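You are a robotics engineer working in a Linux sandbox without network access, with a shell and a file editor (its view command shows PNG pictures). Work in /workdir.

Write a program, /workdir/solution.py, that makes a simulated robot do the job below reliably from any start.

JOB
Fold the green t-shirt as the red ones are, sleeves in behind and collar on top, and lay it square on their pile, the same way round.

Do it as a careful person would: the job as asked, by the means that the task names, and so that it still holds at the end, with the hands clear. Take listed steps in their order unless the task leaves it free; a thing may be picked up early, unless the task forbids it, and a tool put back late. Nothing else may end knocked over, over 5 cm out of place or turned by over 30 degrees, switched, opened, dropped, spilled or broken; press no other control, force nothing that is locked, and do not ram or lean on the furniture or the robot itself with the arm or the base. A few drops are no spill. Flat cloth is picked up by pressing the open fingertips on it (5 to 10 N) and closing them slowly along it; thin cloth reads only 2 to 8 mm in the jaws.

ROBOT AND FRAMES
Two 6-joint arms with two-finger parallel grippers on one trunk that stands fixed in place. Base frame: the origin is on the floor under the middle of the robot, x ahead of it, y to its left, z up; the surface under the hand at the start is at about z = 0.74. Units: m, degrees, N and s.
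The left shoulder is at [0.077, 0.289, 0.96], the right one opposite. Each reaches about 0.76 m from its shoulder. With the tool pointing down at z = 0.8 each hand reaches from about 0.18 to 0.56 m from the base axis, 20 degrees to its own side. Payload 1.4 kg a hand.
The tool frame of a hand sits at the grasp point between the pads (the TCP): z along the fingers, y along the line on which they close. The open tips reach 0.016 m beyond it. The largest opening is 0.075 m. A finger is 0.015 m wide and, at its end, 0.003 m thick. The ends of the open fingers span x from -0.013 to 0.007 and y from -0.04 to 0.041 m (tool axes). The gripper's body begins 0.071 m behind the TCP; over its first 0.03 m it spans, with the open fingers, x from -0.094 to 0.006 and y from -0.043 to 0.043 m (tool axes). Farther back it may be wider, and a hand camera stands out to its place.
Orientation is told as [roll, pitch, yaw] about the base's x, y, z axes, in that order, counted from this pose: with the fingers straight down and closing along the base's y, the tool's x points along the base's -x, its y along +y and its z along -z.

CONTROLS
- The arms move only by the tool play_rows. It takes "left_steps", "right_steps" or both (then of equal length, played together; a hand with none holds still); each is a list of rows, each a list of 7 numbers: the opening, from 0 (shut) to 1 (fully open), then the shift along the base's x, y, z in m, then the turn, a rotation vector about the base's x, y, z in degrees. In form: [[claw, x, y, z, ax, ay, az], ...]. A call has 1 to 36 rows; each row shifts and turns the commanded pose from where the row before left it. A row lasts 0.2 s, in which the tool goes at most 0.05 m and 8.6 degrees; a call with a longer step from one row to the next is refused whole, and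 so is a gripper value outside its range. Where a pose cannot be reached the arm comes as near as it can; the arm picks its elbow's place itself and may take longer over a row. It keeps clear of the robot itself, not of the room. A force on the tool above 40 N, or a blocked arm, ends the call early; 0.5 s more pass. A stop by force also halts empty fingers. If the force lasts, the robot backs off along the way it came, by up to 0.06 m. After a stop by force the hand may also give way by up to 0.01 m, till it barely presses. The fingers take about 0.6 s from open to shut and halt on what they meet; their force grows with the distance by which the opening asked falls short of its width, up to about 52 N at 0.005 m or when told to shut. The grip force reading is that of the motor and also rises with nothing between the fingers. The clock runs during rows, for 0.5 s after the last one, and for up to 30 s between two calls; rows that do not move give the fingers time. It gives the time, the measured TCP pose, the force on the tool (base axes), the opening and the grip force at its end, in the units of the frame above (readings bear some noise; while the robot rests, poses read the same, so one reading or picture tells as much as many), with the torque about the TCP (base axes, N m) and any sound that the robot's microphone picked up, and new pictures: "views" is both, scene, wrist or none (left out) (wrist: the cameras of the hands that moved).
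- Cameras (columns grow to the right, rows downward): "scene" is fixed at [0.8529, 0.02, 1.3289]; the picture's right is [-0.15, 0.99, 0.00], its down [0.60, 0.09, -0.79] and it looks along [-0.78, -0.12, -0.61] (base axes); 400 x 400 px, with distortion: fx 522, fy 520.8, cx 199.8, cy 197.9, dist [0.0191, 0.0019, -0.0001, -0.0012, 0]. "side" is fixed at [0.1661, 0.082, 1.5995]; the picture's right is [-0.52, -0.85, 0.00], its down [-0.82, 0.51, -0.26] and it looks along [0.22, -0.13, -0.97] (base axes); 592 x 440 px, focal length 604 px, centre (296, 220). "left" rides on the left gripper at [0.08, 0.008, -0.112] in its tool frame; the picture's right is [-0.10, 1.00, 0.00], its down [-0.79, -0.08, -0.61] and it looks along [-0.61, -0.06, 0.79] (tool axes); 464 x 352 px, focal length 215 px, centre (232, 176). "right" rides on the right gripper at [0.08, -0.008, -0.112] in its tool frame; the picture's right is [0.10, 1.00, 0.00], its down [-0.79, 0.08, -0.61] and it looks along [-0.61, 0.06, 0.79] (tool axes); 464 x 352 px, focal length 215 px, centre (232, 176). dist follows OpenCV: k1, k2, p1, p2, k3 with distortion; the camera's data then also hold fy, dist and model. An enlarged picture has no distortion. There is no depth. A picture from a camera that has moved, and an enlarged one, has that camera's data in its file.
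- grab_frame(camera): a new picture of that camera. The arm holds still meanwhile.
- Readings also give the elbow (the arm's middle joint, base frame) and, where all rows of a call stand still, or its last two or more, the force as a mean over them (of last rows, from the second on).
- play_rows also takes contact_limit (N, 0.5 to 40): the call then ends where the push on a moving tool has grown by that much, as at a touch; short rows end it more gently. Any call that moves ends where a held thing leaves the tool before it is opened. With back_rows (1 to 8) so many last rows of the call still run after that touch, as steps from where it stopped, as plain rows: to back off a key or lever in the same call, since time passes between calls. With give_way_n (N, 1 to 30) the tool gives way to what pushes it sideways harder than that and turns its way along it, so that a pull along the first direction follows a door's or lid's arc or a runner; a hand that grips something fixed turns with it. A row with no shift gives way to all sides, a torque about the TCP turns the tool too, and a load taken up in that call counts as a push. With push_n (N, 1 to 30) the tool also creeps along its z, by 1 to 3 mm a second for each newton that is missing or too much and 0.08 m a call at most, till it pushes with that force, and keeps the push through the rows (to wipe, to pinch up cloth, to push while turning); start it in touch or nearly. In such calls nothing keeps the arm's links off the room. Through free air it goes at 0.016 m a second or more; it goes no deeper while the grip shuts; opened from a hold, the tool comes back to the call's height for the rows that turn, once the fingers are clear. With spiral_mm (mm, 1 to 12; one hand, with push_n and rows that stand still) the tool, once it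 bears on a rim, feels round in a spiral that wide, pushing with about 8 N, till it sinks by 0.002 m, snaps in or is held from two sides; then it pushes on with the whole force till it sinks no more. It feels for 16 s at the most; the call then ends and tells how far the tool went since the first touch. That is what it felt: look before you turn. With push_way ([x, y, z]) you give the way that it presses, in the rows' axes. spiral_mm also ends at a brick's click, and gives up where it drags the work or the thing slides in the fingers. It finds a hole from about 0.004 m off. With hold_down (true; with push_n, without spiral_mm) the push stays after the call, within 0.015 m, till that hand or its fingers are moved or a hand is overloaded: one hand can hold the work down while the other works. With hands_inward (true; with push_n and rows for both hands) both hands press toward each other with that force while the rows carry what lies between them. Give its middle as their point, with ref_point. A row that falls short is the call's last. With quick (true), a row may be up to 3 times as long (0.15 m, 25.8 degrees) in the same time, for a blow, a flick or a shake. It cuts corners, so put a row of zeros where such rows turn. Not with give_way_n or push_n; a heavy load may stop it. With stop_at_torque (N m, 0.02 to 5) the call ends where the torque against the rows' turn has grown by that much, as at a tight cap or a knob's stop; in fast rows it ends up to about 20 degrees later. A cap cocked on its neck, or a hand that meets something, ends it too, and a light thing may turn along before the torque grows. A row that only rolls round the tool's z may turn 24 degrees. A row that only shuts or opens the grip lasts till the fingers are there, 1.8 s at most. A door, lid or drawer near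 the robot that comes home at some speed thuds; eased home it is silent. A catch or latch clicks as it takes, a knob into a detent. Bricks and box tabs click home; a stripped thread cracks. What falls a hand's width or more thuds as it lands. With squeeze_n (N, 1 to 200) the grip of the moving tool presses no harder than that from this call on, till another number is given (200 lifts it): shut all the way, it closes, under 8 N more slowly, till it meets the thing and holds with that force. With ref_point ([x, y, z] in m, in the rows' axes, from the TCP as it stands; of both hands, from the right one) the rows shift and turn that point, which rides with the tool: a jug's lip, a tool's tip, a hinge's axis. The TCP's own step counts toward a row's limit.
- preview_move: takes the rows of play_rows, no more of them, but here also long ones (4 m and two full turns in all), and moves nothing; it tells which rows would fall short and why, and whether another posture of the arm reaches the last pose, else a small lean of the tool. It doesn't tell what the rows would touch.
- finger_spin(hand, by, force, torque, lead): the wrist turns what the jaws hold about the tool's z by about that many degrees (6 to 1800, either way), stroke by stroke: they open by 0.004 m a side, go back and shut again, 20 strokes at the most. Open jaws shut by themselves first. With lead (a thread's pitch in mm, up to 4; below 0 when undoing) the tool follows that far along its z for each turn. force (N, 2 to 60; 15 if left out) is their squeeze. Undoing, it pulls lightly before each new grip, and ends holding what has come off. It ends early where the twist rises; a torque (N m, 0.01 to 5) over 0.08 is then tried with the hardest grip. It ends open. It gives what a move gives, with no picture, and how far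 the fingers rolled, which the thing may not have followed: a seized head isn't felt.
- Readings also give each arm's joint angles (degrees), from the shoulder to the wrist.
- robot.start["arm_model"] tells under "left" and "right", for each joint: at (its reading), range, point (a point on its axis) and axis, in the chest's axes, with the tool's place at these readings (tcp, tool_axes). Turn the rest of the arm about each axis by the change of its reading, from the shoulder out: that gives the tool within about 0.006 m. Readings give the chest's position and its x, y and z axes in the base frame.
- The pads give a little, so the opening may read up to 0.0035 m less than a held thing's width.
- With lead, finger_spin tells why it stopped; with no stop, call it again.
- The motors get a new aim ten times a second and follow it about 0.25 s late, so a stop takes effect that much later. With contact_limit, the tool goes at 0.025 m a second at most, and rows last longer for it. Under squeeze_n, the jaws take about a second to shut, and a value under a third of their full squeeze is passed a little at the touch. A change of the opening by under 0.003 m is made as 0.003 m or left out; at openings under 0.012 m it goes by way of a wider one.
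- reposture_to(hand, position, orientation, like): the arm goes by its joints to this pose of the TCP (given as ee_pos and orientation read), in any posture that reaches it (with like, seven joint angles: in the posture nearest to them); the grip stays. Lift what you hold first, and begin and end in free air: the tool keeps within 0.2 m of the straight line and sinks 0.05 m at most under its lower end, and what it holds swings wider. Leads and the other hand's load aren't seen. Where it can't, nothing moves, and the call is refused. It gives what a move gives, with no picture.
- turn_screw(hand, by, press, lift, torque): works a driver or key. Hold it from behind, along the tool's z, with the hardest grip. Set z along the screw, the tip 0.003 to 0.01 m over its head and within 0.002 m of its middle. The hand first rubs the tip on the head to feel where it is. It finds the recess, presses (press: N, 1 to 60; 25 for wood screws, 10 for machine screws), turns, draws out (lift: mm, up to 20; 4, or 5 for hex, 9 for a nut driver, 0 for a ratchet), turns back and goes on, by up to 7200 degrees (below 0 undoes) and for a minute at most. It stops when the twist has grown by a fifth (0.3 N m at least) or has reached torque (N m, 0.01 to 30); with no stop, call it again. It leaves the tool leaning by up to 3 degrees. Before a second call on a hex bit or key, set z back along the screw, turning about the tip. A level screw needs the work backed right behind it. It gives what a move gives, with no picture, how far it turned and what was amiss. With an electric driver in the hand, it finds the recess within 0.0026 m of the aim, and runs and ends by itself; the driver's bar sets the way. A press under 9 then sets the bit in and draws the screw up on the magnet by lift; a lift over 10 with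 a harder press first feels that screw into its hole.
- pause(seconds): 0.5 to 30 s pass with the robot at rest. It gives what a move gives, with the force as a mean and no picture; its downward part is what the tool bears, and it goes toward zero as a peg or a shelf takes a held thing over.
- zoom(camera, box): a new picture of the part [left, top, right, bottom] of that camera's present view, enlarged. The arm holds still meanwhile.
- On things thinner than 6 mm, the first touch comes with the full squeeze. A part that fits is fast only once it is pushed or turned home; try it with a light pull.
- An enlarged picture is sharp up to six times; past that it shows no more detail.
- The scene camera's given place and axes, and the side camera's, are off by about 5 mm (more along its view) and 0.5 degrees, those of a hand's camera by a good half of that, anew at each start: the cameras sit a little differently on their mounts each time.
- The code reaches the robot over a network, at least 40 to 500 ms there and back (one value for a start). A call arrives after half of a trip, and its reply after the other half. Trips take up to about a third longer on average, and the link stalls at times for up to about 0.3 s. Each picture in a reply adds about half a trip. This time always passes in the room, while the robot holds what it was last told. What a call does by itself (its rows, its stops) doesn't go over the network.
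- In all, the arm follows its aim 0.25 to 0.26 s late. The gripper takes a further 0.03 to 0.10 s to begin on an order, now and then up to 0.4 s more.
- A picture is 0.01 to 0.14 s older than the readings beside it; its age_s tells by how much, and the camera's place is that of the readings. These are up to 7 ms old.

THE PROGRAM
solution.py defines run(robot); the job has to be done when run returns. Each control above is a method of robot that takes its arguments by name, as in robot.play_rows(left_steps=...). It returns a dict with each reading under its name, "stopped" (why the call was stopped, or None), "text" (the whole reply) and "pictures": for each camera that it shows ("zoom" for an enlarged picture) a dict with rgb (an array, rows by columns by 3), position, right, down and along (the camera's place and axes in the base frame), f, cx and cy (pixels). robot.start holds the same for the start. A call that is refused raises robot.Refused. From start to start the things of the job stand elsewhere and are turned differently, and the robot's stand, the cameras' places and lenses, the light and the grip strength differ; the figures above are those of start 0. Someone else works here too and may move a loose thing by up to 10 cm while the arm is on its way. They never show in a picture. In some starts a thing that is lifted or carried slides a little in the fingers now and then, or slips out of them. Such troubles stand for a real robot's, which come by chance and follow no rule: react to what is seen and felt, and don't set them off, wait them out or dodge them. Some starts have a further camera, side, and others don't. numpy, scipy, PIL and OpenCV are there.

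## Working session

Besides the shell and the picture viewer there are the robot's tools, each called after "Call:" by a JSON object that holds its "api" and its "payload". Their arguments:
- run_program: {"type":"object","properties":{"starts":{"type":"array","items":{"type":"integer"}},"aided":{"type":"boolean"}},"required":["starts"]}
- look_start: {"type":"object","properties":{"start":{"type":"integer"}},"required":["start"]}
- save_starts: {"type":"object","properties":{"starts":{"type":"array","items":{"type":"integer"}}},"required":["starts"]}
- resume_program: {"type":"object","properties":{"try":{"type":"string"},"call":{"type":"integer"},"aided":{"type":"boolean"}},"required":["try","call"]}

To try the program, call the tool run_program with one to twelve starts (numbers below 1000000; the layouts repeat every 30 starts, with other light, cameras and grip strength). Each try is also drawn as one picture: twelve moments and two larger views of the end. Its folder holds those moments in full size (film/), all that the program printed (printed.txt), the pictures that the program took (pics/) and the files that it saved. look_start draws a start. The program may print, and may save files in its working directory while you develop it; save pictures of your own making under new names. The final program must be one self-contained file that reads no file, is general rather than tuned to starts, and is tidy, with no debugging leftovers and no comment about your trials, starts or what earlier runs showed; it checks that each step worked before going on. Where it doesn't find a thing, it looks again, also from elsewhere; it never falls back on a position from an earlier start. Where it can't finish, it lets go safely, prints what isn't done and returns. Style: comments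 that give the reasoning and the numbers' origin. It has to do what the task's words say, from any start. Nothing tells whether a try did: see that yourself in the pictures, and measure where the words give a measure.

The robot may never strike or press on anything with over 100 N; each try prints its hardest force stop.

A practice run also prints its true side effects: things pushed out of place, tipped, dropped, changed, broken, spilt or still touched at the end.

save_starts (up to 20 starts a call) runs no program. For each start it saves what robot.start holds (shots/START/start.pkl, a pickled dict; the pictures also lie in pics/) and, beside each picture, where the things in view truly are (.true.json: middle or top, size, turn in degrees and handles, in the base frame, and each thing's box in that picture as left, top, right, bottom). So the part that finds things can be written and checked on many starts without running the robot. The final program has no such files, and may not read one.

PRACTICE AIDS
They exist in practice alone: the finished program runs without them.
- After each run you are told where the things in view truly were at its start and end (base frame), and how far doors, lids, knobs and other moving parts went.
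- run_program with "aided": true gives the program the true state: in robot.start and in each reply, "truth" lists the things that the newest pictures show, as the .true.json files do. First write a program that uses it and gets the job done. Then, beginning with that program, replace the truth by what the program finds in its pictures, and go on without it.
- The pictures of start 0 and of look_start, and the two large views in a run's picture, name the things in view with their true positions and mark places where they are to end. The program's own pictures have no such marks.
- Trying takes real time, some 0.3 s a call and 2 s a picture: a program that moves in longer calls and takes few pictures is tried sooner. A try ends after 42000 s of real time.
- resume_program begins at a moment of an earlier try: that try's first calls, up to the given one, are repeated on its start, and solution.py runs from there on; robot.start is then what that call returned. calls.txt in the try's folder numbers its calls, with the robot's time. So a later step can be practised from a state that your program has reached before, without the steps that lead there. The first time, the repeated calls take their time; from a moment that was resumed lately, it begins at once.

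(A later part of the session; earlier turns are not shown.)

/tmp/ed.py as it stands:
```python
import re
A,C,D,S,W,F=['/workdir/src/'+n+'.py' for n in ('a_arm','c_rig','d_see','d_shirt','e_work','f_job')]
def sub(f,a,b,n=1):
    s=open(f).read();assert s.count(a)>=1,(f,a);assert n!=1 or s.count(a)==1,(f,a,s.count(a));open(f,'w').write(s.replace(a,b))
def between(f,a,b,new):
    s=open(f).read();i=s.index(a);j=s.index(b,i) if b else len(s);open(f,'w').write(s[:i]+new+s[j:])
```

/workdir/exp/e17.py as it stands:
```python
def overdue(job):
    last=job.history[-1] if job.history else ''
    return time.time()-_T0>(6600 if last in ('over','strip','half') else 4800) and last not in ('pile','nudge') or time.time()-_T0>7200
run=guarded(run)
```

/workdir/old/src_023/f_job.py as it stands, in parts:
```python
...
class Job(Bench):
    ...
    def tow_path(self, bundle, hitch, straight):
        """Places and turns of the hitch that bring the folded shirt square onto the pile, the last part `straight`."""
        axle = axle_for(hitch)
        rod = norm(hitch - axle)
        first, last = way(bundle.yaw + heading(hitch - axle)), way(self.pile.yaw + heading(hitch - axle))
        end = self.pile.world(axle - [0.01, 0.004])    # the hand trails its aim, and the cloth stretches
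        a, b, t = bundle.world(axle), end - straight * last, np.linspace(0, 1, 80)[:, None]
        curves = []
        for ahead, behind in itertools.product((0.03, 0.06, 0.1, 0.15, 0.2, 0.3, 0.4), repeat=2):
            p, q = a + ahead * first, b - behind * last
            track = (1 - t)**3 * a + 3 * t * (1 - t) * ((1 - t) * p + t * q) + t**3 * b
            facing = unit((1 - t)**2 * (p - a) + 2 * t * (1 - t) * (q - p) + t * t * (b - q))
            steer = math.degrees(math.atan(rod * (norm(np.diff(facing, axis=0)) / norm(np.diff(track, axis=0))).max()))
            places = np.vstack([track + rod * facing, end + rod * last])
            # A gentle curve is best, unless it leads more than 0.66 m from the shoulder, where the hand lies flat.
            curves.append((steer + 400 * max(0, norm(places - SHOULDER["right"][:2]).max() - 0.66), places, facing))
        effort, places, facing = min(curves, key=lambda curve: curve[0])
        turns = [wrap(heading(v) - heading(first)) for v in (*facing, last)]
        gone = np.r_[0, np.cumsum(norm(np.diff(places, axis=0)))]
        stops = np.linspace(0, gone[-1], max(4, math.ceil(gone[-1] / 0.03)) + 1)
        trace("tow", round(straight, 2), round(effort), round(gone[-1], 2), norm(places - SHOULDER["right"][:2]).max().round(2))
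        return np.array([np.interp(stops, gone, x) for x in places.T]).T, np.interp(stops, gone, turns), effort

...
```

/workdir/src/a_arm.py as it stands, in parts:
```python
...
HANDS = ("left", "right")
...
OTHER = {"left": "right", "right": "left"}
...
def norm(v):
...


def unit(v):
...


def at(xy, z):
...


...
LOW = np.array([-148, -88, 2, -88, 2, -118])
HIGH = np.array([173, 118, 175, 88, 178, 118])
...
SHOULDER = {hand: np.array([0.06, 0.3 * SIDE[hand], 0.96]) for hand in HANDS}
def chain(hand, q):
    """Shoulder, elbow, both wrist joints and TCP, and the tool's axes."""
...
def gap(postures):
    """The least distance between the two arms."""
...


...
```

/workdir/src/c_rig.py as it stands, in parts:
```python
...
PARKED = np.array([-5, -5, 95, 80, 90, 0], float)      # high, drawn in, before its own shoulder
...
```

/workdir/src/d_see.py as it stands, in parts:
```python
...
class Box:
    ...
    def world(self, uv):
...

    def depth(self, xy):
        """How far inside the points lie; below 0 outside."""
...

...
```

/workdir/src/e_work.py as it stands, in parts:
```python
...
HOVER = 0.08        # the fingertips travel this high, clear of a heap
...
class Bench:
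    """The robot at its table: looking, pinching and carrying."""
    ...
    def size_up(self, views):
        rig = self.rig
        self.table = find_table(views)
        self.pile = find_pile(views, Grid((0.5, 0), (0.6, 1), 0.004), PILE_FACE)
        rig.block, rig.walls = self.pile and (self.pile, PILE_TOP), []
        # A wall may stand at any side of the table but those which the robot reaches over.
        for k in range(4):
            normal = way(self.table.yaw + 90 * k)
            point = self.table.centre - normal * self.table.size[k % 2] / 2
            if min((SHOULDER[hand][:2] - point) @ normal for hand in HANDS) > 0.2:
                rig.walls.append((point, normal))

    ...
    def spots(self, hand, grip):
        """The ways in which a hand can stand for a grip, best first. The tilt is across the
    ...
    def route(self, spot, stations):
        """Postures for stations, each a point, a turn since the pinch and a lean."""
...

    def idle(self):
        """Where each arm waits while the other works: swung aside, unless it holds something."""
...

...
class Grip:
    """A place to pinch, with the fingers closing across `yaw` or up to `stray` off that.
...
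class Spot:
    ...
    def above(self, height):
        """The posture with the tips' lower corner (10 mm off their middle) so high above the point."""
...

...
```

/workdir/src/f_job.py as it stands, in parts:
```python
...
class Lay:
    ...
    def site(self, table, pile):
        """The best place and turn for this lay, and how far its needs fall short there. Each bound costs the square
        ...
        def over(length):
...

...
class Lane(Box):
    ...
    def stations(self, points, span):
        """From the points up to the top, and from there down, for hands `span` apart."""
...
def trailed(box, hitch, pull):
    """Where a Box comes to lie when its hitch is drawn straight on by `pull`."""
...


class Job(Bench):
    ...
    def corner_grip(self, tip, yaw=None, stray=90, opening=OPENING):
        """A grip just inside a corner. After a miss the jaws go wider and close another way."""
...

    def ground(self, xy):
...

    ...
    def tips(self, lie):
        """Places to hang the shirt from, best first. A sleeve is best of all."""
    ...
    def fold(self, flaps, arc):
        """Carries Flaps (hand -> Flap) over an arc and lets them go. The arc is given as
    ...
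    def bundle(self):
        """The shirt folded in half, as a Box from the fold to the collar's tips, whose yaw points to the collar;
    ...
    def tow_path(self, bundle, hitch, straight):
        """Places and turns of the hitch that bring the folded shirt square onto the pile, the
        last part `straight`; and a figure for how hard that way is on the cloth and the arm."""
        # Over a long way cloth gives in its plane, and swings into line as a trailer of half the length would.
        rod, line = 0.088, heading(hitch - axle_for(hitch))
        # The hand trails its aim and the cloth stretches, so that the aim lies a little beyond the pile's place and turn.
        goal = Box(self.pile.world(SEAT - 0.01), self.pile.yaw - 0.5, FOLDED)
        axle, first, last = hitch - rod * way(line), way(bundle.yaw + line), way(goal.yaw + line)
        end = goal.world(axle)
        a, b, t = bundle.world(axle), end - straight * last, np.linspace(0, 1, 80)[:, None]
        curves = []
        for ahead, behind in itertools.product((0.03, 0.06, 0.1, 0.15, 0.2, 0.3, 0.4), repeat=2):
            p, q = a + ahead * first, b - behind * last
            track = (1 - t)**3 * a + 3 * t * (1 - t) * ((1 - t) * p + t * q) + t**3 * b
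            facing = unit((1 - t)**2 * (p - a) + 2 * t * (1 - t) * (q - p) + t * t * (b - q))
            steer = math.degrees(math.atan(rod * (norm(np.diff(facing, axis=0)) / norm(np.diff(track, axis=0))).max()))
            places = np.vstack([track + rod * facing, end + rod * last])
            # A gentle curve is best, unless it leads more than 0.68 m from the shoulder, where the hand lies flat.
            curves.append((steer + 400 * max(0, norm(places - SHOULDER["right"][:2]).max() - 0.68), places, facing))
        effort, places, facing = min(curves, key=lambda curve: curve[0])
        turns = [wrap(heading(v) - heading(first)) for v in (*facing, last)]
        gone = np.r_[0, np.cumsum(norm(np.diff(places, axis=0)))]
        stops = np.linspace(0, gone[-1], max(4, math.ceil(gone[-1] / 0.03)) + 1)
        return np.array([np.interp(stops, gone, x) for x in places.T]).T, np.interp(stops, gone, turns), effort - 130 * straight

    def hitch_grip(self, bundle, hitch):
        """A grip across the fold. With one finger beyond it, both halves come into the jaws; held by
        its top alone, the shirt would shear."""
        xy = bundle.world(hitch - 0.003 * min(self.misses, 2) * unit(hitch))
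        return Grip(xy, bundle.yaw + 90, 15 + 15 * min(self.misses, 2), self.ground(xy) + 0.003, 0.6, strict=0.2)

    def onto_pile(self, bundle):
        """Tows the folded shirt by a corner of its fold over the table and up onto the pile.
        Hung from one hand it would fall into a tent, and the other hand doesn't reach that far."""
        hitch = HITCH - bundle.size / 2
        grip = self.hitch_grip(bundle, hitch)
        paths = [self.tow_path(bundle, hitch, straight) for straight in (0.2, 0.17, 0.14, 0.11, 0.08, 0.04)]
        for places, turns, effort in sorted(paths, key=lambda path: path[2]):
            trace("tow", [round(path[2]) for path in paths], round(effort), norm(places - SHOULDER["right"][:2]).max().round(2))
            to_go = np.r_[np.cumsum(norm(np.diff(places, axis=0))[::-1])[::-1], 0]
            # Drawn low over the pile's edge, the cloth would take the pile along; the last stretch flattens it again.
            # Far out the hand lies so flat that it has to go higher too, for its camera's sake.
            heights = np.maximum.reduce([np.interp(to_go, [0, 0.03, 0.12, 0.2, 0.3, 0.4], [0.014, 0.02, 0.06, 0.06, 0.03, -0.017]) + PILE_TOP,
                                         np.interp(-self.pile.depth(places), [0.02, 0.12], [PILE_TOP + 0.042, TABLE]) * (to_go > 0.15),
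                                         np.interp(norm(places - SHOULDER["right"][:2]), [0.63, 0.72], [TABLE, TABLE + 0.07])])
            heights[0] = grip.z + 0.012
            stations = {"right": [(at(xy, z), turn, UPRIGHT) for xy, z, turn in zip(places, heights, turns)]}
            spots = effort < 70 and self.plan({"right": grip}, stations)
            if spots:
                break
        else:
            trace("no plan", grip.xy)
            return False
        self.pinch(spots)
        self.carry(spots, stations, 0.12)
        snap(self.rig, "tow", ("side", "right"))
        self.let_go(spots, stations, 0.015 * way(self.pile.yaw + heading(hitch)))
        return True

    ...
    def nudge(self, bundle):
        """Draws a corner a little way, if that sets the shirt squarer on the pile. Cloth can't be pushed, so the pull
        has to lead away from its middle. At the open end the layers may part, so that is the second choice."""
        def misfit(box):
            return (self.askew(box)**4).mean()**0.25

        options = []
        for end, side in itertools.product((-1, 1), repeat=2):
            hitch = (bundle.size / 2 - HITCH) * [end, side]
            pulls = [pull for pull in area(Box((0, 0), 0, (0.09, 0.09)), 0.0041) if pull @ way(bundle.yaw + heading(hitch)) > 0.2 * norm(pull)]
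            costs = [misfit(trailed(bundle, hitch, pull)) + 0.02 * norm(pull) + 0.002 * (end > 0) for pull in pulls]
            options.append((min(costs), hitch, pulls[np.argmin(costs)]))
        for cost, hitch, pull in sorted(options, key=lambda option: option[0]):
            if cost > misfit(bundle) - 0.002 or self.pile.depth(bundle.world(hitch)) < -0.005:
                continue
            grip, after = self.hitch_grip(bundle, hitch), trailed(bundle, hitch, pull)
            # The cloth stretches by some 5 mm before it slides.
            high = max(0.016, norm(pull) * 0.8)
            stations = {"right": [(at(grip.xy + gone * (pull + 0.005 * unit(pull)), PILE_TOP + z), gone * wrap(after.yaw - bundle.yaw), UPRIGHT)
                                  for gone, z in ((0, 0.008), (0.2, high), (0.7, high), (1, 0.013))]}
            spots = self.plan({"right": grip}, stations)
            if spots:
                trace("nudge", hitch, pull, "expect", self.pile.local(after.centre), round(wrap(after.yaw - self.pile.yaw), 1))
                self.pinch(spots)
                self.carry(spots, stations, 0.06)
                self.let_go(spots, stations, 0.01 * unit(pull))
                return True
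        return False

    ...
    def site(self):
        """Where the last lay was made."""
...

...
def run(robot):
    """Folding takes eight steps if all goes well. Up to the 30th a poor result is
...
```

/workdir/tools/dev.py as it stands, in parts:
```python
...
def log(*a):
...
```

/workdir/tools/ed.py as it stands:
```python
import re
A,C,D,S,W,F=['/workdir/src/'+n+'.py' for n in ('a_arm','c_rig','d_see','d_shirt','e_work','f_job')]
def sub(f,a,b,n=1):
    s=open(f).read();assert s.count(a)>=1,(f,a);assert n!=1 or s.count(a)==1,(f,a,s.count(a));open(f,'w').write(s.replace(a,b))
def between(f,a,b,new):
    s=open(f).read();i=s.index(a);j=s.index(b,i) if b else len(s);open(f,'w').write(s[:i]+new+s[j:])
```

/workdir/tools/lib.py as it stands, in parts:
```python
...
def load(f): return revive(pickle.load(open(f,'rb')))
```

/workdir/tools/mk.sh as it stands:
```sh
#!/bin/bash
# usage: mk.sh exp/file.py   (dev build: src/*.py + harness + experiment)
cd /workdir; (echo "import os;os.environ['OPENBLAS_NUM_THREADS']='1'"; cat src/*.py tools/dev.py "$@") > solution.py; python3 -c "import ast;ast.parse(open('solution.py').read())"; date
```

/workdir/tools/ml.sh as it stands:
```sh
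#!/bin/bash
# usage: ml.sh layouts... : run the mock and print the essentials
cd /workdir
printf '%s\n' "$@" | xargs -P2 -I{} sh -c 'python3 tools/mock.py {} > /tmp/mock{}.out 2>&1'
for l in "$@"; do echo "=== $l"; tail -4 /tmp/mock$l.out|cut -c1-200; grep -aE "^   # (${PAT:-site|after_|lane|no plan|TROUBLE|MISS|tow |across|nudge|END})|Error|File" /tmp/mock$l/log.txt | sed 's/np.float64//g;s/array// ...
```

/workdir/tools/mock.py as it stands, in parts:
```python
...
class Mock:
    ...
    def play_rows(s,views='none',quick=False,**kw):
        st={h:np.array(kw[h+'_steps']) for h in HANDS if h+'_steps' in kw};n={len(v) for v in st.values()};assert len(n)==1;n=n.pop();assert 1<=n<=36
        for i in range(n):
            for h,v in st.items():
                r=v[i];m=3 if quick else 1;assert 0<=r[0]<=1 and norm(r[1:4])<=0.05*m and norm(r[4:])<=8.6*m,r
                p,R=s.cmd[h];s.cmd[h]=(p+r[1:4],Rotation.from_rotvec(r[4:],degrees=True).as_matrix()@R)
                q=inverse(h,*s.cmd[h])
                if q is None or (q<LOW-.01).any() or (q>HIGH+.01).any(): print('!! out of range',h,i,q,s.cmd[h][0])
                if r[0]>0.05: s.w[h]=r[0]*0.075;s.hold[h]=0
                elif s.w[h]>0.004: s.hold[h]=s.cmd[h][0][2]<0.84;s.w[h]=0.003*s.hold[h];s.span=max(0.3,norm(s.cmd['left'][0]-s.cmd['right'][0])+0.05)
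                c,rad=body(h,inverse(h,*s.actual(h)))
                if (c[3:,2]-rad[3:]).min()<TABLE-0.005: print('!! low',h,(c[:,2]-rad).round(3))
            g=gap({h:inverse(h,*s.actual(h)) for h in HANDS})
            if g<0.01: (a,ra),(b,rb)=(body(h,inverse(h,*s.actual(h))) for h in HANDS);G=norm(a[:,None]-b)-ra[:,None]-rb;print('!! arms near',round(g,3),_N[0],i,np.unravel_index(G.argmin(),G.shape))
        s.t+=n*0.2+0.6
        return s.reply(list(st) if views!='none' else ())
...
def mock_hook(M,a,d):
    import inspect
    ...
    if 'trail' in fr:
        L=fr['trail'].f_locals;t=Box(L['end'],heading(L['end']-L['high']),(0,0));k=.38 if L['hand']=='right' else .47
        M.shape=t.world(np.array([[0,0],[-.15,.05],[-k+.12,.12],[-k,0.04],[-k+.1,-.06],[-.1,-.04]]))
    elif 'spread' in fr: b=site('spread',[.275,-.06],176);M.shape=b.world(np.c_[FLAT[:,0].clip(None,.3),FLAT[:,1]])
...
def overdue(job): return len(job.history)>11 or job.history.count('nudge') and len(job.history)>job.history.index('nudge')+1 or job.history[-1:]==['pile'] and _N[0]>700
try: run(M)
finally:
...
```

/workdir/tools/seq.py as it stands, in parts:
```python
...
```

```bash
cd /workdir && cat > /tmp/p1.py <<'E'
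exec(open('/workdir/tools/ed.py').read())
sub(W,'''        # A wall may stand at any side of the table but those which the robot reaches over.
''','''        # A wall may stand at any side of the table but those which the parked arms are close to.
        arms = np.array([chain(hand, PARKED)[0][:, :2] for hand in HANDS])
''')
sub(W,'''            if min((SHOULDER[hand][:2] - point) @ normal for hand in HANDS) > 0.2:''','''            if ((arms - point) @ normal).min() > 0.2:''')
E
python3 /tmp/p1.py; tools/mk.sh exp/e17.py; time H=40 tools/ml.sh 25 10
```

```text
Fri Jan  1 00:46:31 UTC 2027
=== 25
Not done: the green shirt isn't folded and on the pile.
time 250.59999999999988 calls 272 cpu 16.18272041

 site spread [0.378 0.25 ] -8.0 0.004 |
 site hem [0.304 0.23 ] -4.0 0.0 |
 site side [0.326 0.31 ] -20.0 0.0 |
 site over [0.337 0.23 ] 4.0 0.0 |
 after_start 2 0.033 | lane [0.378 0.25 ] -8.0 {'left': 0.39, 'right': 0.39} |
 after_spread 2 0.099 | lane [0.304 0.23 ] -4.0 {'left': 0.47, 'right': 0.41} |
 after_hem 2 0.1404 | lane [0.326 0.31 ] -20.0 {'left': 0.44, 'right': 0.48} |
 after_side 2 0.1401 | lane [0.337 0.23 ] 4.0 {'left': 0.39, 'right': 0.37} |
 after_over 2 0.1077 | no plan {'left': ([0.538, 0.434]), 'right': ([0.647, 0.14 ])} | no plan {'left': ([0.538, 0.434]), 'right': ([0.645, 0.133])} |
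 after_strip 2 0.0875 |
 after_strip 2 0.0758 | no plan {'left': ([0.369, 0.034]), 'right': ([0.525, 0.054])} | no plan {'left': ([0.369, 0.034]), 'right': ([0.525, 0.054])} |
 after_half 2 0.0372 | tow [89, 82, 76, 71, 66, 61] 61 0.78 | tow [89, 82, 76, 71, 66, 61] 66 0.8 | tow [89, 82, 76, 71, 66, 61] 71 0.82 | tow [89, 82, 76, 71, 66, 61] 76 0.84 | tow [89, 82, 76, 71, 66, 61] 82 0.85 | tow [89, 82, 76, 71, 66, 61] 89 0.87 | no plan [0.491 0.252] | across [-0.006 -0.128] -22 |
 after_across 2 0.036 | tow [111, 103, 96, 89, 83, 77] 77 0.79 | tow [111, 103, 96, 89, 83, 77] 83 0.81 | tow [111, 103, 96, 89, 83, 77] 89 0.83 | tow [111, 103, 96, 89, 83, 77] 96 0.85 | tow [111, 103, 96, 89, 83, 77] 103 0.87 | tow [111, 103, 96, 89, 83, 77] 111 0.89 | no plan [0.48  0.124] | across [ 0.04  -0.039] 8 |
 after_across 2 0.0353 | tow [120, 114, 106, 98, 90, 80] 80 0.8 | tow [120, 114, 106, 98, 90, 80] 90 0.82 | tow [120, 114, 106, 98, 90, 80] 98 0.84 | tow [120, 114, 106, 98, 90, 80] 106 0.86 | tow [120, 114, 106, 98, 90, 80] 114 0.86 | tow [120, 114, 106, 98, 90, 80] 120 0.88 | no plan [0.515 0.085] | lane [0.378 0.25 ] -8.0 {'l
 after_spread 2 0.099 | lane [0.304 0.23 ] -4.0 {'left': 0.47, 'right': 0.41} | END isn't folded and on the pile |

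=== 10
!! out of range right 2 None [ 0.548 -0.455  0.899]
EXC TypeError("'NoneType' object is not subscriptable")
time 60.2 calls 104 cpu 6.740763684

 site spread [ 0.39 -0.24] 30.0 0.018 |
 site hem [ 0.331 -0.02 ] -22.0 0.023 |
 site side [ 0.347 -0.32 ] 28.0 0.013 |
 site over [ 0.373 -0.11 ] -36.0 0.012 |
 after_start 2 0.033 | lane [ 0.39 -0.24] 30.0 {'left': 0.39, 'right': 0.37} | TROUBLE the shirt's other end can't be taken |le "/workdir/solution.py", line 1930, in run |le "/workdir/solution.py", line 1919, in advance |le "/workdir/solution.py", line 1852, in attempt |le "/workdir/solution.py", line 1512, in spread |le "/workd

real	0m16.485s
user	0m22.638s
sys	0m0.569s
```

```bash
cd /workdir && python3 - <<'E'
s=open('tools/mock.py').read()
s=s.replace("if q is None or (q<LOW-.01).any() or (q>HIGH+.01).any(): print('!! out of range',h,i,q,s.cmd[h][0])","if q is None or (q<LOW-.01).any() or (q>HIGH+.01).any(): print('!! out of range',h,i,q,s.cmd[h][0]);s.cmd[h]=(p,R)")
open('tools/mock.py','w').write(s)
E
grep -a -B22 -A2 "TROUBLE" /tmp/mock10/log.txt | grep -v grab | cut -c1-220 | head -30; cat tools/why.py tools/lib.py tools/off.py
```

```text
   # after_start 2 0.033
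   # lie 0.27 65 0.033
91 [44.4|6] play_rows l11:[0.244 0.455 1.039] F[0, 0, 0] w0.03 r11:[ 0.421 -0.415  0.836] F[0, 0, 0] w0.03
   # hover {'right': (array([-0., -0.]), np.float64(0.03666818062494359))} {'right': array([ 0., -0.,  0.])}
94 [48.0|6] play_rows r15:[ 0.411 -0.415  0.756] F[0, 0, 0] w0.003
   # pinched {'right': (array([ 0.411, -0.418,  0.74 ]), array([ 0.422, -0.418]), -71, 0.0, 0.003)}
95 [51.4|6] play_rows r14:[ 0.536 -0.025  1.27 ] F[0, 0, 0] w0.003
96 [54.4|6] play_rows r12:[ 0.548 -0.455  0.856] F[0, 0, 0] w0.003
97 [56.8|6] play_rows l9:[ 0.445 -0.049  1.194] F[0, 0, 0] w0.03
100 [57.8|6] play_rows l2:[ 0.471 -0.008  1.16 ] F[0, 0, 0] w0.03
   # trail 2 0.0347
   # lane [ 0.39 -0.24] 30.0 {'left': 0.39, 'right': 0.37}
   # TROUBLE the shirt's other end can't be taken
103 [59.0|6] play_rows r3:[ 0.548 -0.455  0.846] F[0, 0, 0] w0.003
104 [60.2|6] play_rows l3:[ 0.471 -0.008  1.165] F[0, 0, 0] w0.045 r3:[ 0.548 -0.455  0.851] F[0, 0, 0] w0.045
# offline: why a plan fails.  J=job(folder); explain(J) patches J.plan/J.pinch
exec(open('/workdir/tools/off.py').read())
class Stop(Exception): pass
def stop(spots): raise Stop(spots)
def explain(J,quiet=False):
    J.misses=0;J.rig.block=J.pile,PILE_TOP;J.pinch=stop;plan=J.plan
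    def why(grips,stations):
        r=plan(grips,stations)
        if r or quiet: return r
        out='   fail '
        ok={}
        for h,g in grips.items():
            sp=J.spots(h,g);out+=f'{h} {g.xy} depth {J.table.depth(g.xy):.3f} spots {len(sp)} '
            if sp:
                rt=J.route(sp[0],stations[h]);out+=''.join('X' if q is None else '.' for q in rt)+' '
                ok[h]=[(s,[s.above(HOVER),s.above(0),*J.route(s,stations[h])]) for s in sp[:14] if all(q is not None for q in J.route(s,stations[h]))]
        if len(ok)==2 and all(ok.values()):
            gs=[([gap({'left':a,'right':b}) for a,b in zip(ra,rb)],sa.yaw,sb.yaw,sa.tilt,sb.tilt) for (sa,ra),(sb,rb) in itertools.product(ok['left'],ok['right'])]
            best=max(gs,key=lambda g:min(g[0]));out+=f'gaps {np.array(best[0])} {np.array(best[1:]).round()}'
        print(out)
    J.plan=why;return J
def tryit(f,*a):
    try: return f(*a)
    except Stop as e: return {h:(round(s.yaw),float(s.tilt),s.xy) for h,s in e.args[0].items()}
import os,glob,pickle,sys
os.environ['OPENBLAS_NUM_THREADS']='1'
for _f in sorted(glob.glob('/workdir/src/*.py')): exec(compile(open(_f).read(),_f,'exec'))
sys.path.insert(0,'/workdir/tools')
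from sheet import sheet
np.set_printoptions(precision=3,suppress=True,linewidth=200)
def log(*a): print(*a)
def trace(*a,**k): pass
def revive(v):
        d={k:revive(x) for k,x in v.items()}
        if '__cls__' in d:
            c=globals().get(d.pop('__cls__'))
            if c is None: return d
            o=c.__new__(c);o.__dict__.update(d)
            if c is Grid: o.xy=o.to_xy(np.dstack(np.meshgrid(np.arange(o.shape[1]),np.arange(o.shape[0])))).astype(np.float32)
            return o
        return d
    if isinstance(v,list): return [revive(x) for x in v]
    return v
def load(f): return revive(pickle.load(open(f,'rb')))
# offline Job from a run folder (no robot): job(folder), job.load_top(trace)
exec(open('/workdir/tools/tops.py').read().split("if __name__")[0])
class Still:
    def __init__(s):
        s.start={'pictures':{h:{'position':np.zeros(3)} for h in HANDS}}
        for h in HANDS: s.start[h+'_joint angles']=np.insert(PARKED,2,0);s.start[h+'_gripper_width']=0
def job(folder):
    d=load(glob.glob(folder+'/tr_*_room.pkl')[0])
    J=Job(Still());J.look_round=lambda:0;J.touch_table=lambda h:0;rig=J.rig;rig.calibration.x=d['x'];rig.shift={h:rig.calibration.shift(h) for h in HANDS}
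    J.table,J.pile=d['table'],d['pile']
    for k in range(4):
        normal = way(J.table.yaw + 90 * k);point = J.table.centre - normal * J.table.size[k % 2] / 2
        if min((SHOULDER[hand][:2] - point) @ normal for hand in HANDS) > 0.2: rig.walls.append((point, normal))
    J.grid=Grid((0.45, -0.1), (0.45, 0.85), 0.003);J.room_views=d['views'];J.lay_out()
    return J
def load_top(J,f):
    d=load(f);J.top=TopView(d['views'],J.grid,d.get('z',TABLE+0.003));return J.top
```

```bash
cd /workdir && python3 - <<'E'
s=open('tools/mock.py').read()
s=s.replace("try: run(M)","""_plan=Bench.plan
def _why(J,grips,stations):
    r=_plan(J,grips,stations)
    if r or not os.environ.get('WHY'): return r
    out='   # why ';ok={}
    for h,g in grips.items():
        sp=J.spots(h,g);out+=f'{h} {g.xy} depth {J.table.depth(g.xy):.3f} spots {len(sp)} '
        if sp:
            rt=J.route(sp[0],stations[h]);out+=''.join('X' if q is None else '.' for q in rt)+' '
            ok[h]=[(s,[s.above(HOVER),s.above(0),*J.route(s,stations[h])]) for s in sp[:14] if all(q is not None for q in J.route(s,stations[h]))]
    if len(ok)==len(grips) and all(ok.values()):
        if len(ok)==1: o=OTHER[next(iter(ok))];ok[o]=[(ok[OTHER[o]][0][0],[J.idle()[o]]*30)]
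        gs=[([gap({'left':a,'right':b}) for a,b in zip(ra,rb)],sa.yaw,sb.yaw,sa.tilt,sb.tilt) for (sa,ra),(sb,rb) in itertools.product(ok['left'],ok['right'])]
        best=max(gs,key=lambda g:min(g[0]));out+=f'gaps {np.array(best[0])} {np.array(best[1:]).round()}'
    log(out)
Bench.plan=_why
try: run(M)""")
open('tools/mock.py','w').write(s)
E
WHY=1 PAT="site|after_|lane|why|TROUBLE|MISS|across|nudge|END" W=600 H=12 tools/ml.sh 10
```

```text
=== 10
!! out of range right 2 None [ 0.55  -0.455  0.9  ]
!! out of range right 3 None [ 0.55  -0.455  0.9  ]
Not done: the green shirt isn't folded and on the pile. In the end, the shirt's other end can't be taken.
time 144.40000000000003 calls 173 cpu 8.956202511

 site spread [ 0.39 -0.24] 30.0 0.018 |
 site hem [ 0.331 -0.02 ] -22.0 0.023 |
 site side [ 0.347 -0.32 ] 28.0 0.013 |
 site over [ 0.373 -0.11 ] -36.0 0.012 |
 after_start 2 0.033 | lane [ 0.39 -0.24] 30.0 {'left': 0.39, 'right': 0.37} | why left [ 0.586 -0.104] depth 0.194 spots 0  | TROUBLE the shirt's other end can't be taken |
 after_spread 2 0.0347 | lane [ 0.39 -0.24] 30.0 {'left': 0.39, 'right': 0.37} | why left [ 0.586 -0.104] depth 0.194 spots 0  | TROUBLE the shirt's other end can't be taken |
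 after_spread 2 0.0347 | lane [ 0.39 -0.24] 30.0 {'left': 0.39, 'right': 0.37} | why left [ 0.586 -0.104] depth 0.194 spots 0  | TROUBLE the shirt's other end can't be taken |
 after_spread 2 0.0347 | lane [ 0.39 -0.24] 30.0 {'left': 0.39, 'right': 0.37} | why left [ 0.586 -0.104] depth 0.194 spots 0  | TROUBLE the shirt's other end can't be taken | END isn't folded and on the pile |
```

```bash
cd /workdir && for d in runs/026_* runs/025_*; do grep -a -A8 "# trail" $d/log.txt | grep -a "pinched" | sed 's/array//g' | cut -c13-120; done | head -40; ls runs | grep -E "^007|start(10|16|25)$" | tr '\n' ' '
```

```text
 {'left': (([0.437, 0.047, 0.741]), ([0.437, 0.048]), -115, 0.0, 0.0032)}
 {'left': (([ 0.495, -0.024,  0.744]), ([ 0.495, -0.017]), 28, 18.0, 0.0027)}
 {'left': (([0.404, 0.064, 0.744]), ([0.403, 0.065]), -90, 0.0, 0.0035)}
 {'left': (([0.459, 0.119, 0.741]), ([0.461, 0.119]), -126, 0.0, 0.0035)}
 {'left': (([0.452, 0.045, 0.742]), ([0.45 , 0.047]), -117, 0.0, 0.0038)}
 {'left': (([0.42 , 0.046, 0.743]), ([0.417, 0.048]), -109, 0.0, 0.0036)}
 {'left': (([0.403, 0.113, 0.742]), ([0.404, 0.114]), -77, 0.0, 0.0036)}
 {'left': (([0.463, 0.081, 0.742]), ([0.462, 0.082]), -125, 0.0, 0.003)}
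 {'left': (([0.467, 0.023, 0.742]), ([0.463, 0.025]), -126, 0.0, 0.0029)}
 {'left': (([0.418, 0.055, 0.742]), ([0.414, 0.058]), -113, 0.0, 0.0026)}
 {'left': (([0.375, 0.103, 0.743]), ([0.375, 0.103]), -115, 0.0, 0.003)}
 {'left': (([0.438, 0.09 , 0.744]), ([0.434, 0.094]), -117, 0.0, 0.0032)}
007_start0 007_start10 007_start15 007_start16 007_start2 007_start20 007_start21 007_start25 007_start27 007_start9 grep: runs/025_start112/log.txt: No such file or directory
```

```bash
cd /workdir && sed -i 's/\[\[0,0\],\[-.15,.05\],\[-k+.12,.12\],\[-k,0.04\],\[-k+.1,-.06\],\[-.1,-.04\]\]/[[0,0],[-.15,.04],[-k+.12,.06],[-k,-0.055],[-k+.1,-.12],[-.1,-.05]]/' tools/mock.py; WHY=1 PAT="site|after_|lane|why|TROUBLE|MISS|across|nudge|END" W=700 H=22 tools/ml.sh 10
```

```text
=== 10
Not done: the green shirt isn't folded and on the pile.
time 250.1999999999999 calls 264 cpu 13.983551439

 site spread [ 0.39 -0.24] 30.0 0.018 |
 site hem [ 0.331 -0.02 ] -22.0 0.023 |
 site side [ 0.347 -0.32 ] 28.0 0.013 |
 site over [ 0.373 -0.11 ] -36.0 0.012 |
 after_start 2 0.033 | lane [ 0.39 -0.24] 30.0 {'left': 0.39, 'right': 0.37} |
 after_spread 4 0.0984 | lane [ 0.331 -0.02 ] -22.0 {'left': 0.36, 'right': 0.48} |
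 after_hem 2 0.141 | lane [ 0.347 -0.32 ] 28.0 {'left': 0.48, 'right': 0.39} |
 after_side 2 0.1396 | lane [ 0.373 -0.11 ] -36.0 {'left': 0.26, 'right': 0.38} |
 after_over 2 0.106 | why left [ 0.656 -0.083] depth 0.167 spots 0 right [ 0.551 -0.378] depth 0.363 spots 8 .......  | why left [ 0.656 -0.083] depth 0.167 spots 0 right [ 0.545 -0.382] depth 0.362 spots 5 .......  | why left [ 0.551 -0.378] depth 0.363 spots 0  |
 after_strip 2 0.0865 | why left [ 0.651 -0.083] depth 0.170 spots 0  |
 after_strip 2 0.0751 |
 after_half 2 0.037 |
 after_pile | nudge [ 0.092 -0.062] [-0.016 -0.012] expect [0.009 0.003] -0.5 |
 after_nudge | lane [ 0.39 -0.24] 30.0 {'left': 0.39, 'right': 0.37} | END isn't folded and on the pile |
```

```bash
cd /workdir && python3 tools/seq.py 026 | cut -c1-260; python3 tools/seq.py 024 | cut -c1-220
```

```text
122 start@92 m0.29 spread@121 m0.67 hem@147 m0.75 side@163 m0.76 over@182 m0.88 strip@199 half@216 pile@234 nudge@247
123 start@88 m0.27 spread@115 m0.39 side@130 m1.08 side@146 m0.97 over@163 m0.89 strip@180 half@197 pile@216
124 start@88 m0.28 spread@115 m0.66 hem@131 m1.33 side@146 m1.29 over@162 m0.87 strip@179 no plan half@196 pile@217 nudge@229
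125 start@88 m0.29 spread@115 m0.46 side@130 m0.78 side@146 m0.86 over@161 m0.77 strip@178 half@195 m0.37 spread@222 m0.63 no plan no plan spread@248 m0.87 hem@263 m1.01 no plan no plan hem@278 m1.12 side@293 m0.97 over@309 m0.8 strip@326 no plan half@343 pile
128 start@88 m0.28 spread@119 m0.67 hem@134 m1.12 side@149 m1.13 over@165 m0.82 strip@182 half@199 pile@220
129 start@88 m0.28 spread@114 m0.68 hem@129 m1.07 side@143 m1.22 over@161 m0.8 strip@178 no plan half@195 pile@213 nudge@225
132 start@89 m0.27 spread@121 m0.37 side@141 m0.84 side@161 m0.69 over@177 m0.69 strip@194 no plan no plan half@211 pile@225 nudge@234 nudge@243 m0.39 spread@271 m0.82 no plan no plan spread@301 m0.72 hem@323 m1.02 no plan no plan side@338 m1.22 side@361 m0.97
135 start@88 m0.28 spread@115 m0.71 hem@130 m1.1 side@146 m1.22 over@162 m0.92 strip@179 half@196 pile@211
137 start@88 m0.28 spread@115 m0.69 hem@131 m1.24 side@146 m1.23 over@161 m0.8 strip@178 half@195 pile@216
138 start@88 m0.27 spread@115 m0.65 hem@131 m1.33 side@146 m1.13 over@162 m0.89 strip@179 half@196 pile@217
141 start@93 m0.28 spread@120 m0.65 hem@135 m1.04 side@150 m0.86 over@166 m0.89 strip@183 no plan no plan half@200 pile@215 nudge@224
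149 start@88 m0.28 spread@114 m0.7 hem@129 m1.39 side@144 m1.2 over@159 m0.87 strip@176 no plan no plan no plan half@193 pile@214 nudge@226
90 start@88 m0.28 spread@115 m0.33 spread@142 m0.78 hem@157 m1.28 no plan no plan side@172 m1.29 side@186 m0.97 over@202 m0.85 strip@220 half@237 pile@251 nudge@263 nudge@275
92 start@92 m0.3 spread@120 m0.67 hem@138 m1.06 side@153 m1.18 over@171 m0.87 strip@188 half@205 pile@223 m0.41 no plan MISS the cloth isn't where it was seen pile@230 m0.4 no plan spread@261 m0.1 MISS the cloth isn't wh
96 start@88 m0.3 spread@114 m0.71 hem@129 m1.34 side@149 m1.07 over@165 m0.88 strip@182 half@199 pile@217
97 start@88 m0.28 spread@114 m0.66 hem@129 m1.28 side@145 m0.9 over@161 m0.89 strip@178 no plan half@195 pile@210 nudge@219
100 TROUBLE too little of the table is within both arms' reach TROUBLE too little of the table is within both arms' reach TROUBLE too little of the table is within both arms' reach TROUBLE too little of the table is with
101 start@88 m0.28 spread@115 m0.62 hem@130 m1.12 side@144 m1.24 over@160 m0.87 strip@177 half@194 pile@215
103 start@88 m0.31 spread@120 m0.58 hem@141 m1.39 side@156 m1.28 over@172 m0.87 strip@189 half@206 pile@227
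104 start@92 m0.3 spread@118 m0.56 hem@133 m1.08 side@148 m0.87 over@164 m0.86 strip@181 no plan half@198 pile@213
109 start@88 m0.27 spread@120 m0.75 hem@140 m1.16 side@159 m1.18 over@176 m0.89 strip@193 half@210 pile@228
112 start@88 m0.29 STOP@93 TROUBLE an arm was held up on its way spread@103 m0.21 MISS the cloth isn't where it was seen spread@111 m0.2 spread@138 m0.69 side@153 m0.95 side@168 m0.92 over@183 m0.77 strip@200 half@217 pi
113 start@92 m0.27 spread@119 m0.54 hem@134 m1.09 side@149 m1.07 over@164 m0.83 strip@181 half@198 pile@216
117 start@92 m0.27 spread@119 m0.44 hem@140 m1.03 side@154 m0.78 side@170 m1.18 over@186 m0.87 strip@203 no plan half@220 pile@241 m0.37 spread@268 m0.45 hem@287 m0.69 no plan no plan spread@314 m0.72 side@329 m0.91 side
```

```bash
cd /workdir && python3 - <<'E'
import json,glob
for s in (10,16,25,20):
    for f in sorted(glob.glob(f'shots/{s}/pics/*.true.json')):
        d=json.load(open(f))
        d=d if isinstance(d,list) else d.get('things',d)
        for t in d:
            if 'red' in t['name'] and t['centre'][2]>.76: print(s,f[-20:],t['centre'],t['yaw'])
E
ls shots/10/pics
```

```text
10 s/000_left.true.json [0.126, -0.595, 0.771] -134.0
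10 /000_right.true.json [0.126, -0.595, 0.771] -134.0
10 /000_scene.true.json [0.126, -0.595, 0.771] -134.0
10 s/000_side.true.json [0.126, -0.595, 0.771] -134.0
000_left.json
000_left.png
000_left.true.json
000_right.json
000_right.png
000_right.true.json
000_scene.json
000_scene.png
000_scene.true.json
000_side.json
000_side.png
000_side.true.json
```

```bash
cd /workdir && for d in runs/026_*; do echo -n "${d#runs/026_} "; grep -aE "# (tow|lies)" $d/log.txt | head -2 | cut -c6-130 | tr '\n' ' '; echo; done; cat /tmp/t66.py | head -30
```

```text
start122 tow [27, 23, 19, 15, 13, 14] 13 0.68 lies [ 0.012 -0.02 ] -6.4 [0.209 0.182] askew 0.033 out 0.004 fill 1.02 chest [-0.051 -0.02 ] creases 0.3 
start123 tow [10, 10, 11, 13, 14, 16] 10 0.59 lies [0.003 0.002] 1.4 [0.215 0.189] askew 0.011 out 0.006 fill 1.02 chest [-0.064 -0.01 ] creases 0.1 
start124 tow [-3, -1, 1, 3, 6, 10] -3 0.6 lies [ 0.009 -0.018] -9.4 [0.21  0.189] askew 0.033 out 0.004 fill 1.0 chest [-0.06  -0.013] creases 0.3 
start125 tow [2, 3, 5, 7, 9, 11] 2 0.55 lies [ 0.01  -0.012] -5.0 [0.221 0.186] askew 0.02 out 0.005 fill 1.0 chest [-0.069 -0.011] creases 0.0 
start128 tow [-1, 1, 3, 5, 8, 11] -1 0.65 lies [0.005 0.002] 3.1 [0.214 0.192] askew 0.014 out 0.007 fill 1.01 chest [-0.057 -0.019] creases 0.2 
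start129 tow [4, 5, 6, 6, 9, 11] 4 0.55 lies [-0.001 -0.009] -6.3 [0.212 0.19 ] askew 0.024 out 0.004 fill 1.01 chest [-0.056 -0.014] creases 0.2 
start132 tow [12, 13, 11, 12, 13, 15] 11 0.55 lies [-0.    -0.011] -8.3 [0.205 0.187] askew 0.031 out 0.014 fill 1.02 chest [-0.052  0.004] creases 1.2 
start135 tow [12, 11, 12, 13, 15, 17] 11 0.57 lies [ 0.001 -0.007] -0.9 [0.212 0.183] askew 0.013 out 0.003 fill 1.02 chest [-0.052 -0.018] creases 0.0 
start137 tow [6, 8, 9, 11, 13, 16] 6 0.67 lies [ 0.011 -0.014] -1.7 [0.212 0.186] askew 0.018 out 0.004 fill 1.02 chest [-0.057 -0.015] creases 0.8 
start138 tow [1, 3, 4, 6, 7, 10] 1 0.56 lies [ 0.008 -0.008] -1.7 [0.221 0.19 ] askew 0.01 out 0.007 fill 1.0 chest [-0.064 -0.014] creases 0.0 
start141 tow [11, 11, 12, 14, 15, 17] 11 0.61 lies [ 0.    -0.002] 3.9 [0.211 0.191] askew 0.02 out 0.006 fill 1.02 chest [-0.053 -0.014] creases 1.5 
start149 tow [11, 11, 13, 14, 15, 17] 11 0.6 lies [ 0.002 -0.018] -5.1 [0.211 0.185] askew 0.026 out 0.003 fill 1.01 chest [-0.049 -0.011] creases 0.3 
import pickle,glob,re,sys,numpy as np,math
np.set_printoptions(precision=1,suppress=True,linewidth=200)
for d0 in sorted(glob.glob('/workdir/runs/02[46]_start*')):
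    L=open(d0+'/log.txt').read()
    for m in re.finditer(r'# after_half.*?\n   # box (.*?) out.*?\n(.*?)# (lies .*?|lie .*?)\n',L,re.S):
        seg=m[2]
        tow=re.search(r'# tow \[(.*?)\] (\S+) (\S+)',seg);p=re.search(r"# pinched .*?array\(\[(.*?)\]\), array\(\[(.*?)\]\), (\S+), (\S+), ([\d.]+)\)",seg)
        if not tow or not p: continue
        k=[int(x) for x in tow[1].split(',')].index(int(tow[2]))
        T=re.findall(r"'neck': \[(.*?)\], 'top_z': ([\d.]+)",seg)
        c=np.array(m[1].split(']')[0].strip('[ ').split(),float);n0=np.array(T[0][0].split(','),float)
        e=np.array(p[1].replace(',',' ').split(),float)[:2]-np.array(p[2].replace(',',' ').split(),float)
        print(d0[14:].replace('_start',' '),m[1][m[1].index(']')+1:],'neck',(n0[:2]-c)*100,'straight',(0.2,0.17,0.14,0.11,0.08,0.04)[k],'w',p[5],'yaw/tilt',p[3],p[4],'err',e*1000,'=>',m[3][5:32])
```

```bash
cd /workdir && cat > /tmp/p1.py <<'E'
exec(open('/workdir/tools/ed.py').read())
sub(F,'''        """Places and turns of the hitch that bring the folded shirt square onto the pile, the
        last part `straight`; and a figure for how hard that way is on the cloth and the arm."""''',
'''        """Places and turns of the hitch that bring the folded shirt square onto the pile, the last part
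        `straight`; a figure for how hard that way is on the cloth and the arm; and its sharpest pull to the side."""''')
sub(F,'''.max() - 0.68), places, facing))
        effort, places, facing = min(curves, key=lambda curve: curve[0])
''','''.max() - 0.68), steer, places, facing))
        effort, steer, places, facing = min(curves, key=lambda curve: curve[0])
        # The arm ends at 0.76 m, and has to cut across what lies beyond.
        out = places - SHOULDER["right"][:2]
        places = places - unit(out) * (norm(out) - 0.75).clip(0)[:, None]
''')
sub(F,'np.interp(stops, gone, turns), effort - 130 * straight','np.interp(stops, gone, turns), effort - 130 * straight, steer')
sub(F,'for places, turns, effort in sorted(paths, key=lambda path: path[2]):','for places, turns, effort, steer in sorted(paths, key=lambda path: path[2]):')
sub(F,'round(effort), norm(places','round(effort), round(steer), norm(places')
sub(F,'spots = effort < 70 and','spots = steer < 70 and')
sub(F,'''    def hitch_grip(self, bundle, hitch):
        """A grip across the fold. With one finger beyond it, both halves come into the jaws; held by
        its top alone, the shirt would shear."""
        xy = bundle.world(hitch - 0.003 * min(self.misses, 2) * unit(hitch))
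        return Grip(xy, bundle.yaw + 90, 15 + 15 * min(self.misses, 2), self.ground(xy) + 0.003, 0.6, strict=0.2)
''','''    def hitch_grip(self, bundle, hitch, stray=15):
        """A grip across the fold. With one finger beyond it, both halves come into the jaws; held by
        its top alone, the shirt would shear."""
        xy = bundle.world(hitch - 0.003 * min(self.misses, 2) * unit(hitch))
        return Grip(xy, bundle.yaw + 90, max(stray, 15 + 15 * min(self.misses, 2)), self.ground(xy) + 0.003, 0.6, strict=0.2)
''')
sub(F,'''        for cost, hitch, pull in sorted(options, key=lambda option: option[0]):
            if cost > misfit''','''        for (cost, hitch, pull), stray in itertools.product(sorted(options, key=lambda option: option[0]), (15, 45)):
            if cost > misfit''')
sub(F,'grip, after = self.hitch_grip(bundle, hitch), trailed(bundle, hitch, pull)','grip, after = self.hitch_grip(bundle, hitch, stray), trailed(bundle, hitch, pull)')
E
python3 /tmp/p1.py; tools/mk.sh exp/e17.py; WHY=1 PAT="site|after_|why|TROUBLE|MISS|tow|across|nudge|END" W=500 H=22 tools/ml.sh 25 16 | grep -A9 "after_half"
```

```text
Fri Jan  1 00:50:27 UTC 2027
 after_half 2 0.0372 | tow [89, 82, 76, 71, 66, 61] 61 25 0.75 | why right [0.491 0.252] depth 0.282 spots 0  | tow [89, 82, 76, 71, 66, 61] 66 28 0.75 | why right [0.491 0.252] depth 0.282 spots 0  | tow [89, 82, 76, 71, 66, 61] 71 30 0.75 | why right [0.491 0.252] depth 0.282 spots 0  | tow [89, 82, 76, 71, 66, 61] 76 32 0.75 | why right [0.491 0.252] depth 0.282 spots 0  | tow [89, 82, 76, 71, 66, 61] 82 35 0.75 | why right [0.491 0.252] depth 0.282 spots 0  | tow [89, 82, 76, 71, 66, 61] 89 
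 after_across 2 0.036 | tow [111, 103, 96, 89, 83, 77] 77 39 0.75 |
 after_pile | why right [ 0.855 -0.11 ] depth 0.195 spots 0  | why right [ 0.855 -0.11 ] depth 0.195 spots 0  | why right [ 0.753 -0.04 ] depth 0.262 spots 0  | why left [ 0.753 -0.04 ] depth 0.262 spots 0  | why right [ 0.853 -0.116] depth 0.192 spots 0  | why right [ 0.655 -0.169] depth 0.101 spots 7 ..XX....  | why left [ 0.853 -0.116] depth 0.192 spots 0  | why left [ 0.655 -0.169] depth 0.101 spots 0  | why right [ 0.753 -0.243] depth 0.118 spots 0  | why left [ 0.753 -0.243] depth 0.118 sp
 after_spread 4 0.0395 | why right [ 0.901 -0.11 ] depth 0.162 spots 0  | why left [ 0.901 -0.11 ] depth 0.162 spots 0  | why right [ 0.787 -0.257] depth 0.132 spots 0  | why right [ 0.787 -0.023] depth 0.297 spots 0  | why left [ 0.787 -0.257] depth 0.132 spots 0  | why left [ 0.787 -0.023] depth 0.297 spots 0  | why right [ 0.674 -0.17 ] depth 0.113 spots 5 ..XX....  | why left [ 0.674 -0.17 ] depth 0.113 spots 0  | TROUBLE the shirt lies out of reach | END isn't folded and on the pile |

=== 16
Not done: the green shirt isn't folded and on the pile. In the end, the shirt lies out of reach.
time 220.79999999999987 calls 255 cpu 15.586641546

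 site spread [0.295 0.29 ] 0.0 0.006 |
--
 after_half 2 0.0378 | tow [79, 72, 64, 57, 51, 44] 44 24 0.74 | why right [0.456 0.282] depth 0.279 spots 0  | tow [79, 72, 64, 57, 51, 44] 51 27 0.75 | why right [0.456 0.282] depth 0.279 spots 0  | tow [79, 72, 64, 57, 51, 44] 57 29 0.75 | why right [0.456 0.282] depth 0.279 spots 0  | tow [79, 72, 64, 57, 51, 44] 64 32 0.75 | why right [0.456 0.282] depth 0.279 spots 0  | tow [79, 72, 64, 57, 51, 44] 72 43 0.75 | why right [0.456 0.282] depth 0.279 spots 0  | tow [79, 72, 64, 57, 51, 44] 79 
 after_across 2 0.0356 | tow [104, 97, 90, 84, 75, 64] 64 44 0.74 |
 after_pile | why right [ 0.787 -0.054] depth 0.178 spots 0  | why right [ 0.787 -0.054] depth 0.178 spots 0  | why right [0.693 0.019] depth 0.260 spots 0  | why right [0.693 0.019] depth 0.260 spots 0  | why right [0.686 0.016] depth 0.253 spots 0  | why left [0.686 0.016] depth 0.253 spots 0  | why right [ 0.788 -0.06 ] depth 0.174 spots 0  | why right [ 0.587 -0.113] depth 0.092 spots 9 ..XX....  | why left [ 0.788 -0.06 ] depth 0.174 spots 0  | why left [ 0.587 -0.113] depth 0.092 spots 0  
 after_spread 2 0.0391 | why right [ 0.826 -0.04 ] depth 0.161 spots 0  | why left [ 0.826 -0.04 ] depth 0.161 spots 0  | why right [ 0.71  -0.185] depth 0.128 spots 0  | why right [0.71  0.046] depth 0.291 spots 0  | why left [ 0.71  -0.185] depth 0.128 spots 0  | why left [0.71  0.046] depth 0.291 spots 0  | why right [ 0.6   -0.099] depth 0.111 spots 8 ..XX....  | why left [ 0.6   -0.099] depth 0.111 spots 0  | TROUBLE the shirt lies out of reach | END isn't folded and on the pile |
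```

```bash
cd /workdir && cat > /tmp/p1.py <<'E'
exec(open('/workdir/tools/ed.py').read())
between(F,'''        rig, site = self.rig, self.sites["spread"]
        high, *ends''','''            up = [at(grip.xy, grip.z + 0.08), at((grip.xy + high)''','''        site = self.sites["spread"]
        far, *ends = site.world([[0.25, 0.11], *([u, -0.27] for u in (0.03, 0.06, 0.09, 0.12))])
        near = SHOULDER["right"][:2] + 0.62 * unit(far - SHOULDER["right"][:2])
        holding, laying = (0.42, 0.3, 0.21, 0.15, 0.1), (0.42, 0.3, 0.19, 0.09, 0.012)
        ways = [("right", far, ends[0], holding),
                ("left", far, next((p for p in ends if self.table.depth(p) > 0.04), ends[-1]), laying),
                ("right", near, ends[0], holding)]
        for (hand, high, end, heights), tip in [pair for some in (tips[:1], tips[1:3], tips[3:]) for pair in itertools.product(ways, some)]:
            grip = self.corner_grip(tip)
''')
E
cat tools/ed.py; python3 /tmp/p1.py; grep -n -A26 "def trail(" src/f_job.py
```

```text
import re
A,C,D,S,W,F=['/workdir/src/'+n+'.py' for n in ('a_arm','c_rig','d_see','d_shirt','e_work','f_job')]
def sub(f,a,b,n=1):
    s=open(f).read();assert s.count(a)>=1,(f,a);assert n!=1 or s.count(a)==1,(f,a,s.count(a));open(f,'w').write(s.replace(a,b))
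def between(f,a,b,new):
    s=open(f).read();i=s.index(a);j=s.index(b,i) if b else len(s);open(f,'w').write(s[:i]+new+s[j:])
240:    def trail(self, tips):
241-        """Hangs the shirt from a tip and trails it out on the table, toward the right. Gives the trail's direction, and
242-        the right hand's Spot, as that keeps hold of the tip; the left hand serves where only it gets there, and lets go."""
243-        site = self.sites["spread"]
244-        far, *ends = site.world([[0.25, 0.11], *([u, -0.27] for u in (0.03, 0.06, 0.09, 0.12))])
245-        near = SHOULDER["right"][:2] + 0.62 * unit(far - SHOULDER["right"][:2])
246-        holding, laying = (0.42, 0.3, 0.21, 0.15, 0.1), (0.42, 0.3, 0.19, 0.09, 0.012)
247-        ways = [("right", far, ends[0], holding),
248-                ("left", far, next((p for p in ends if self.table.depth(p) > 0.04), ends[-1]), laying),
249-                ("right", near, ends[0], holding)]
250-        for (hand, high, end, heights), tip in [pair for some in (tips[:1], tips[1:3], tips[3:]) for pair in itertools.product(ways, some)]:
251-            grip = self.corner_grip(tip)
252-            up = [at(grip.xy, grip.z + 0.08), at((grip.xy + high) / 2, TABLE + 0.3), at(high, TABLE + 0.53)]
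253-            down = [at(high + (end - high) * gone, TABLE + z) for gone, z in zip((0.1, 0.25, 0.5, 0.75, 1), heights)]
254-            # High up the tips have to point outward. They swing out early, so that the elbow needn't straighten and brake.
255-            up, down = ([(p, 0, np.interp(p[2] - TABLE, [0.12, 0.3, 0.53], [0, 48, 92]) * unit((p - SHOULDER[hand])[:2])) for p in points] for points in (up, down))
256-            spots = self.plan({hand: grip}, {hand: up + down})
257-            if spots:
258-                break
259-        else:
260-            raise Trouble("the shirt lies out of reach")
261-        self.pinch(spots)
262-        self.carry(spots, {hand: up}, 0.27)
263-        self.carry(spots, {hand: down}, 0.27)
264-        if hand == "left":
265-            self.let_go(spots, {hand: down}, 0.012 * unit(end - high))
266-        return Box(end, heading(end - high), (0, 0)), {} if hand == "left" else spots
```

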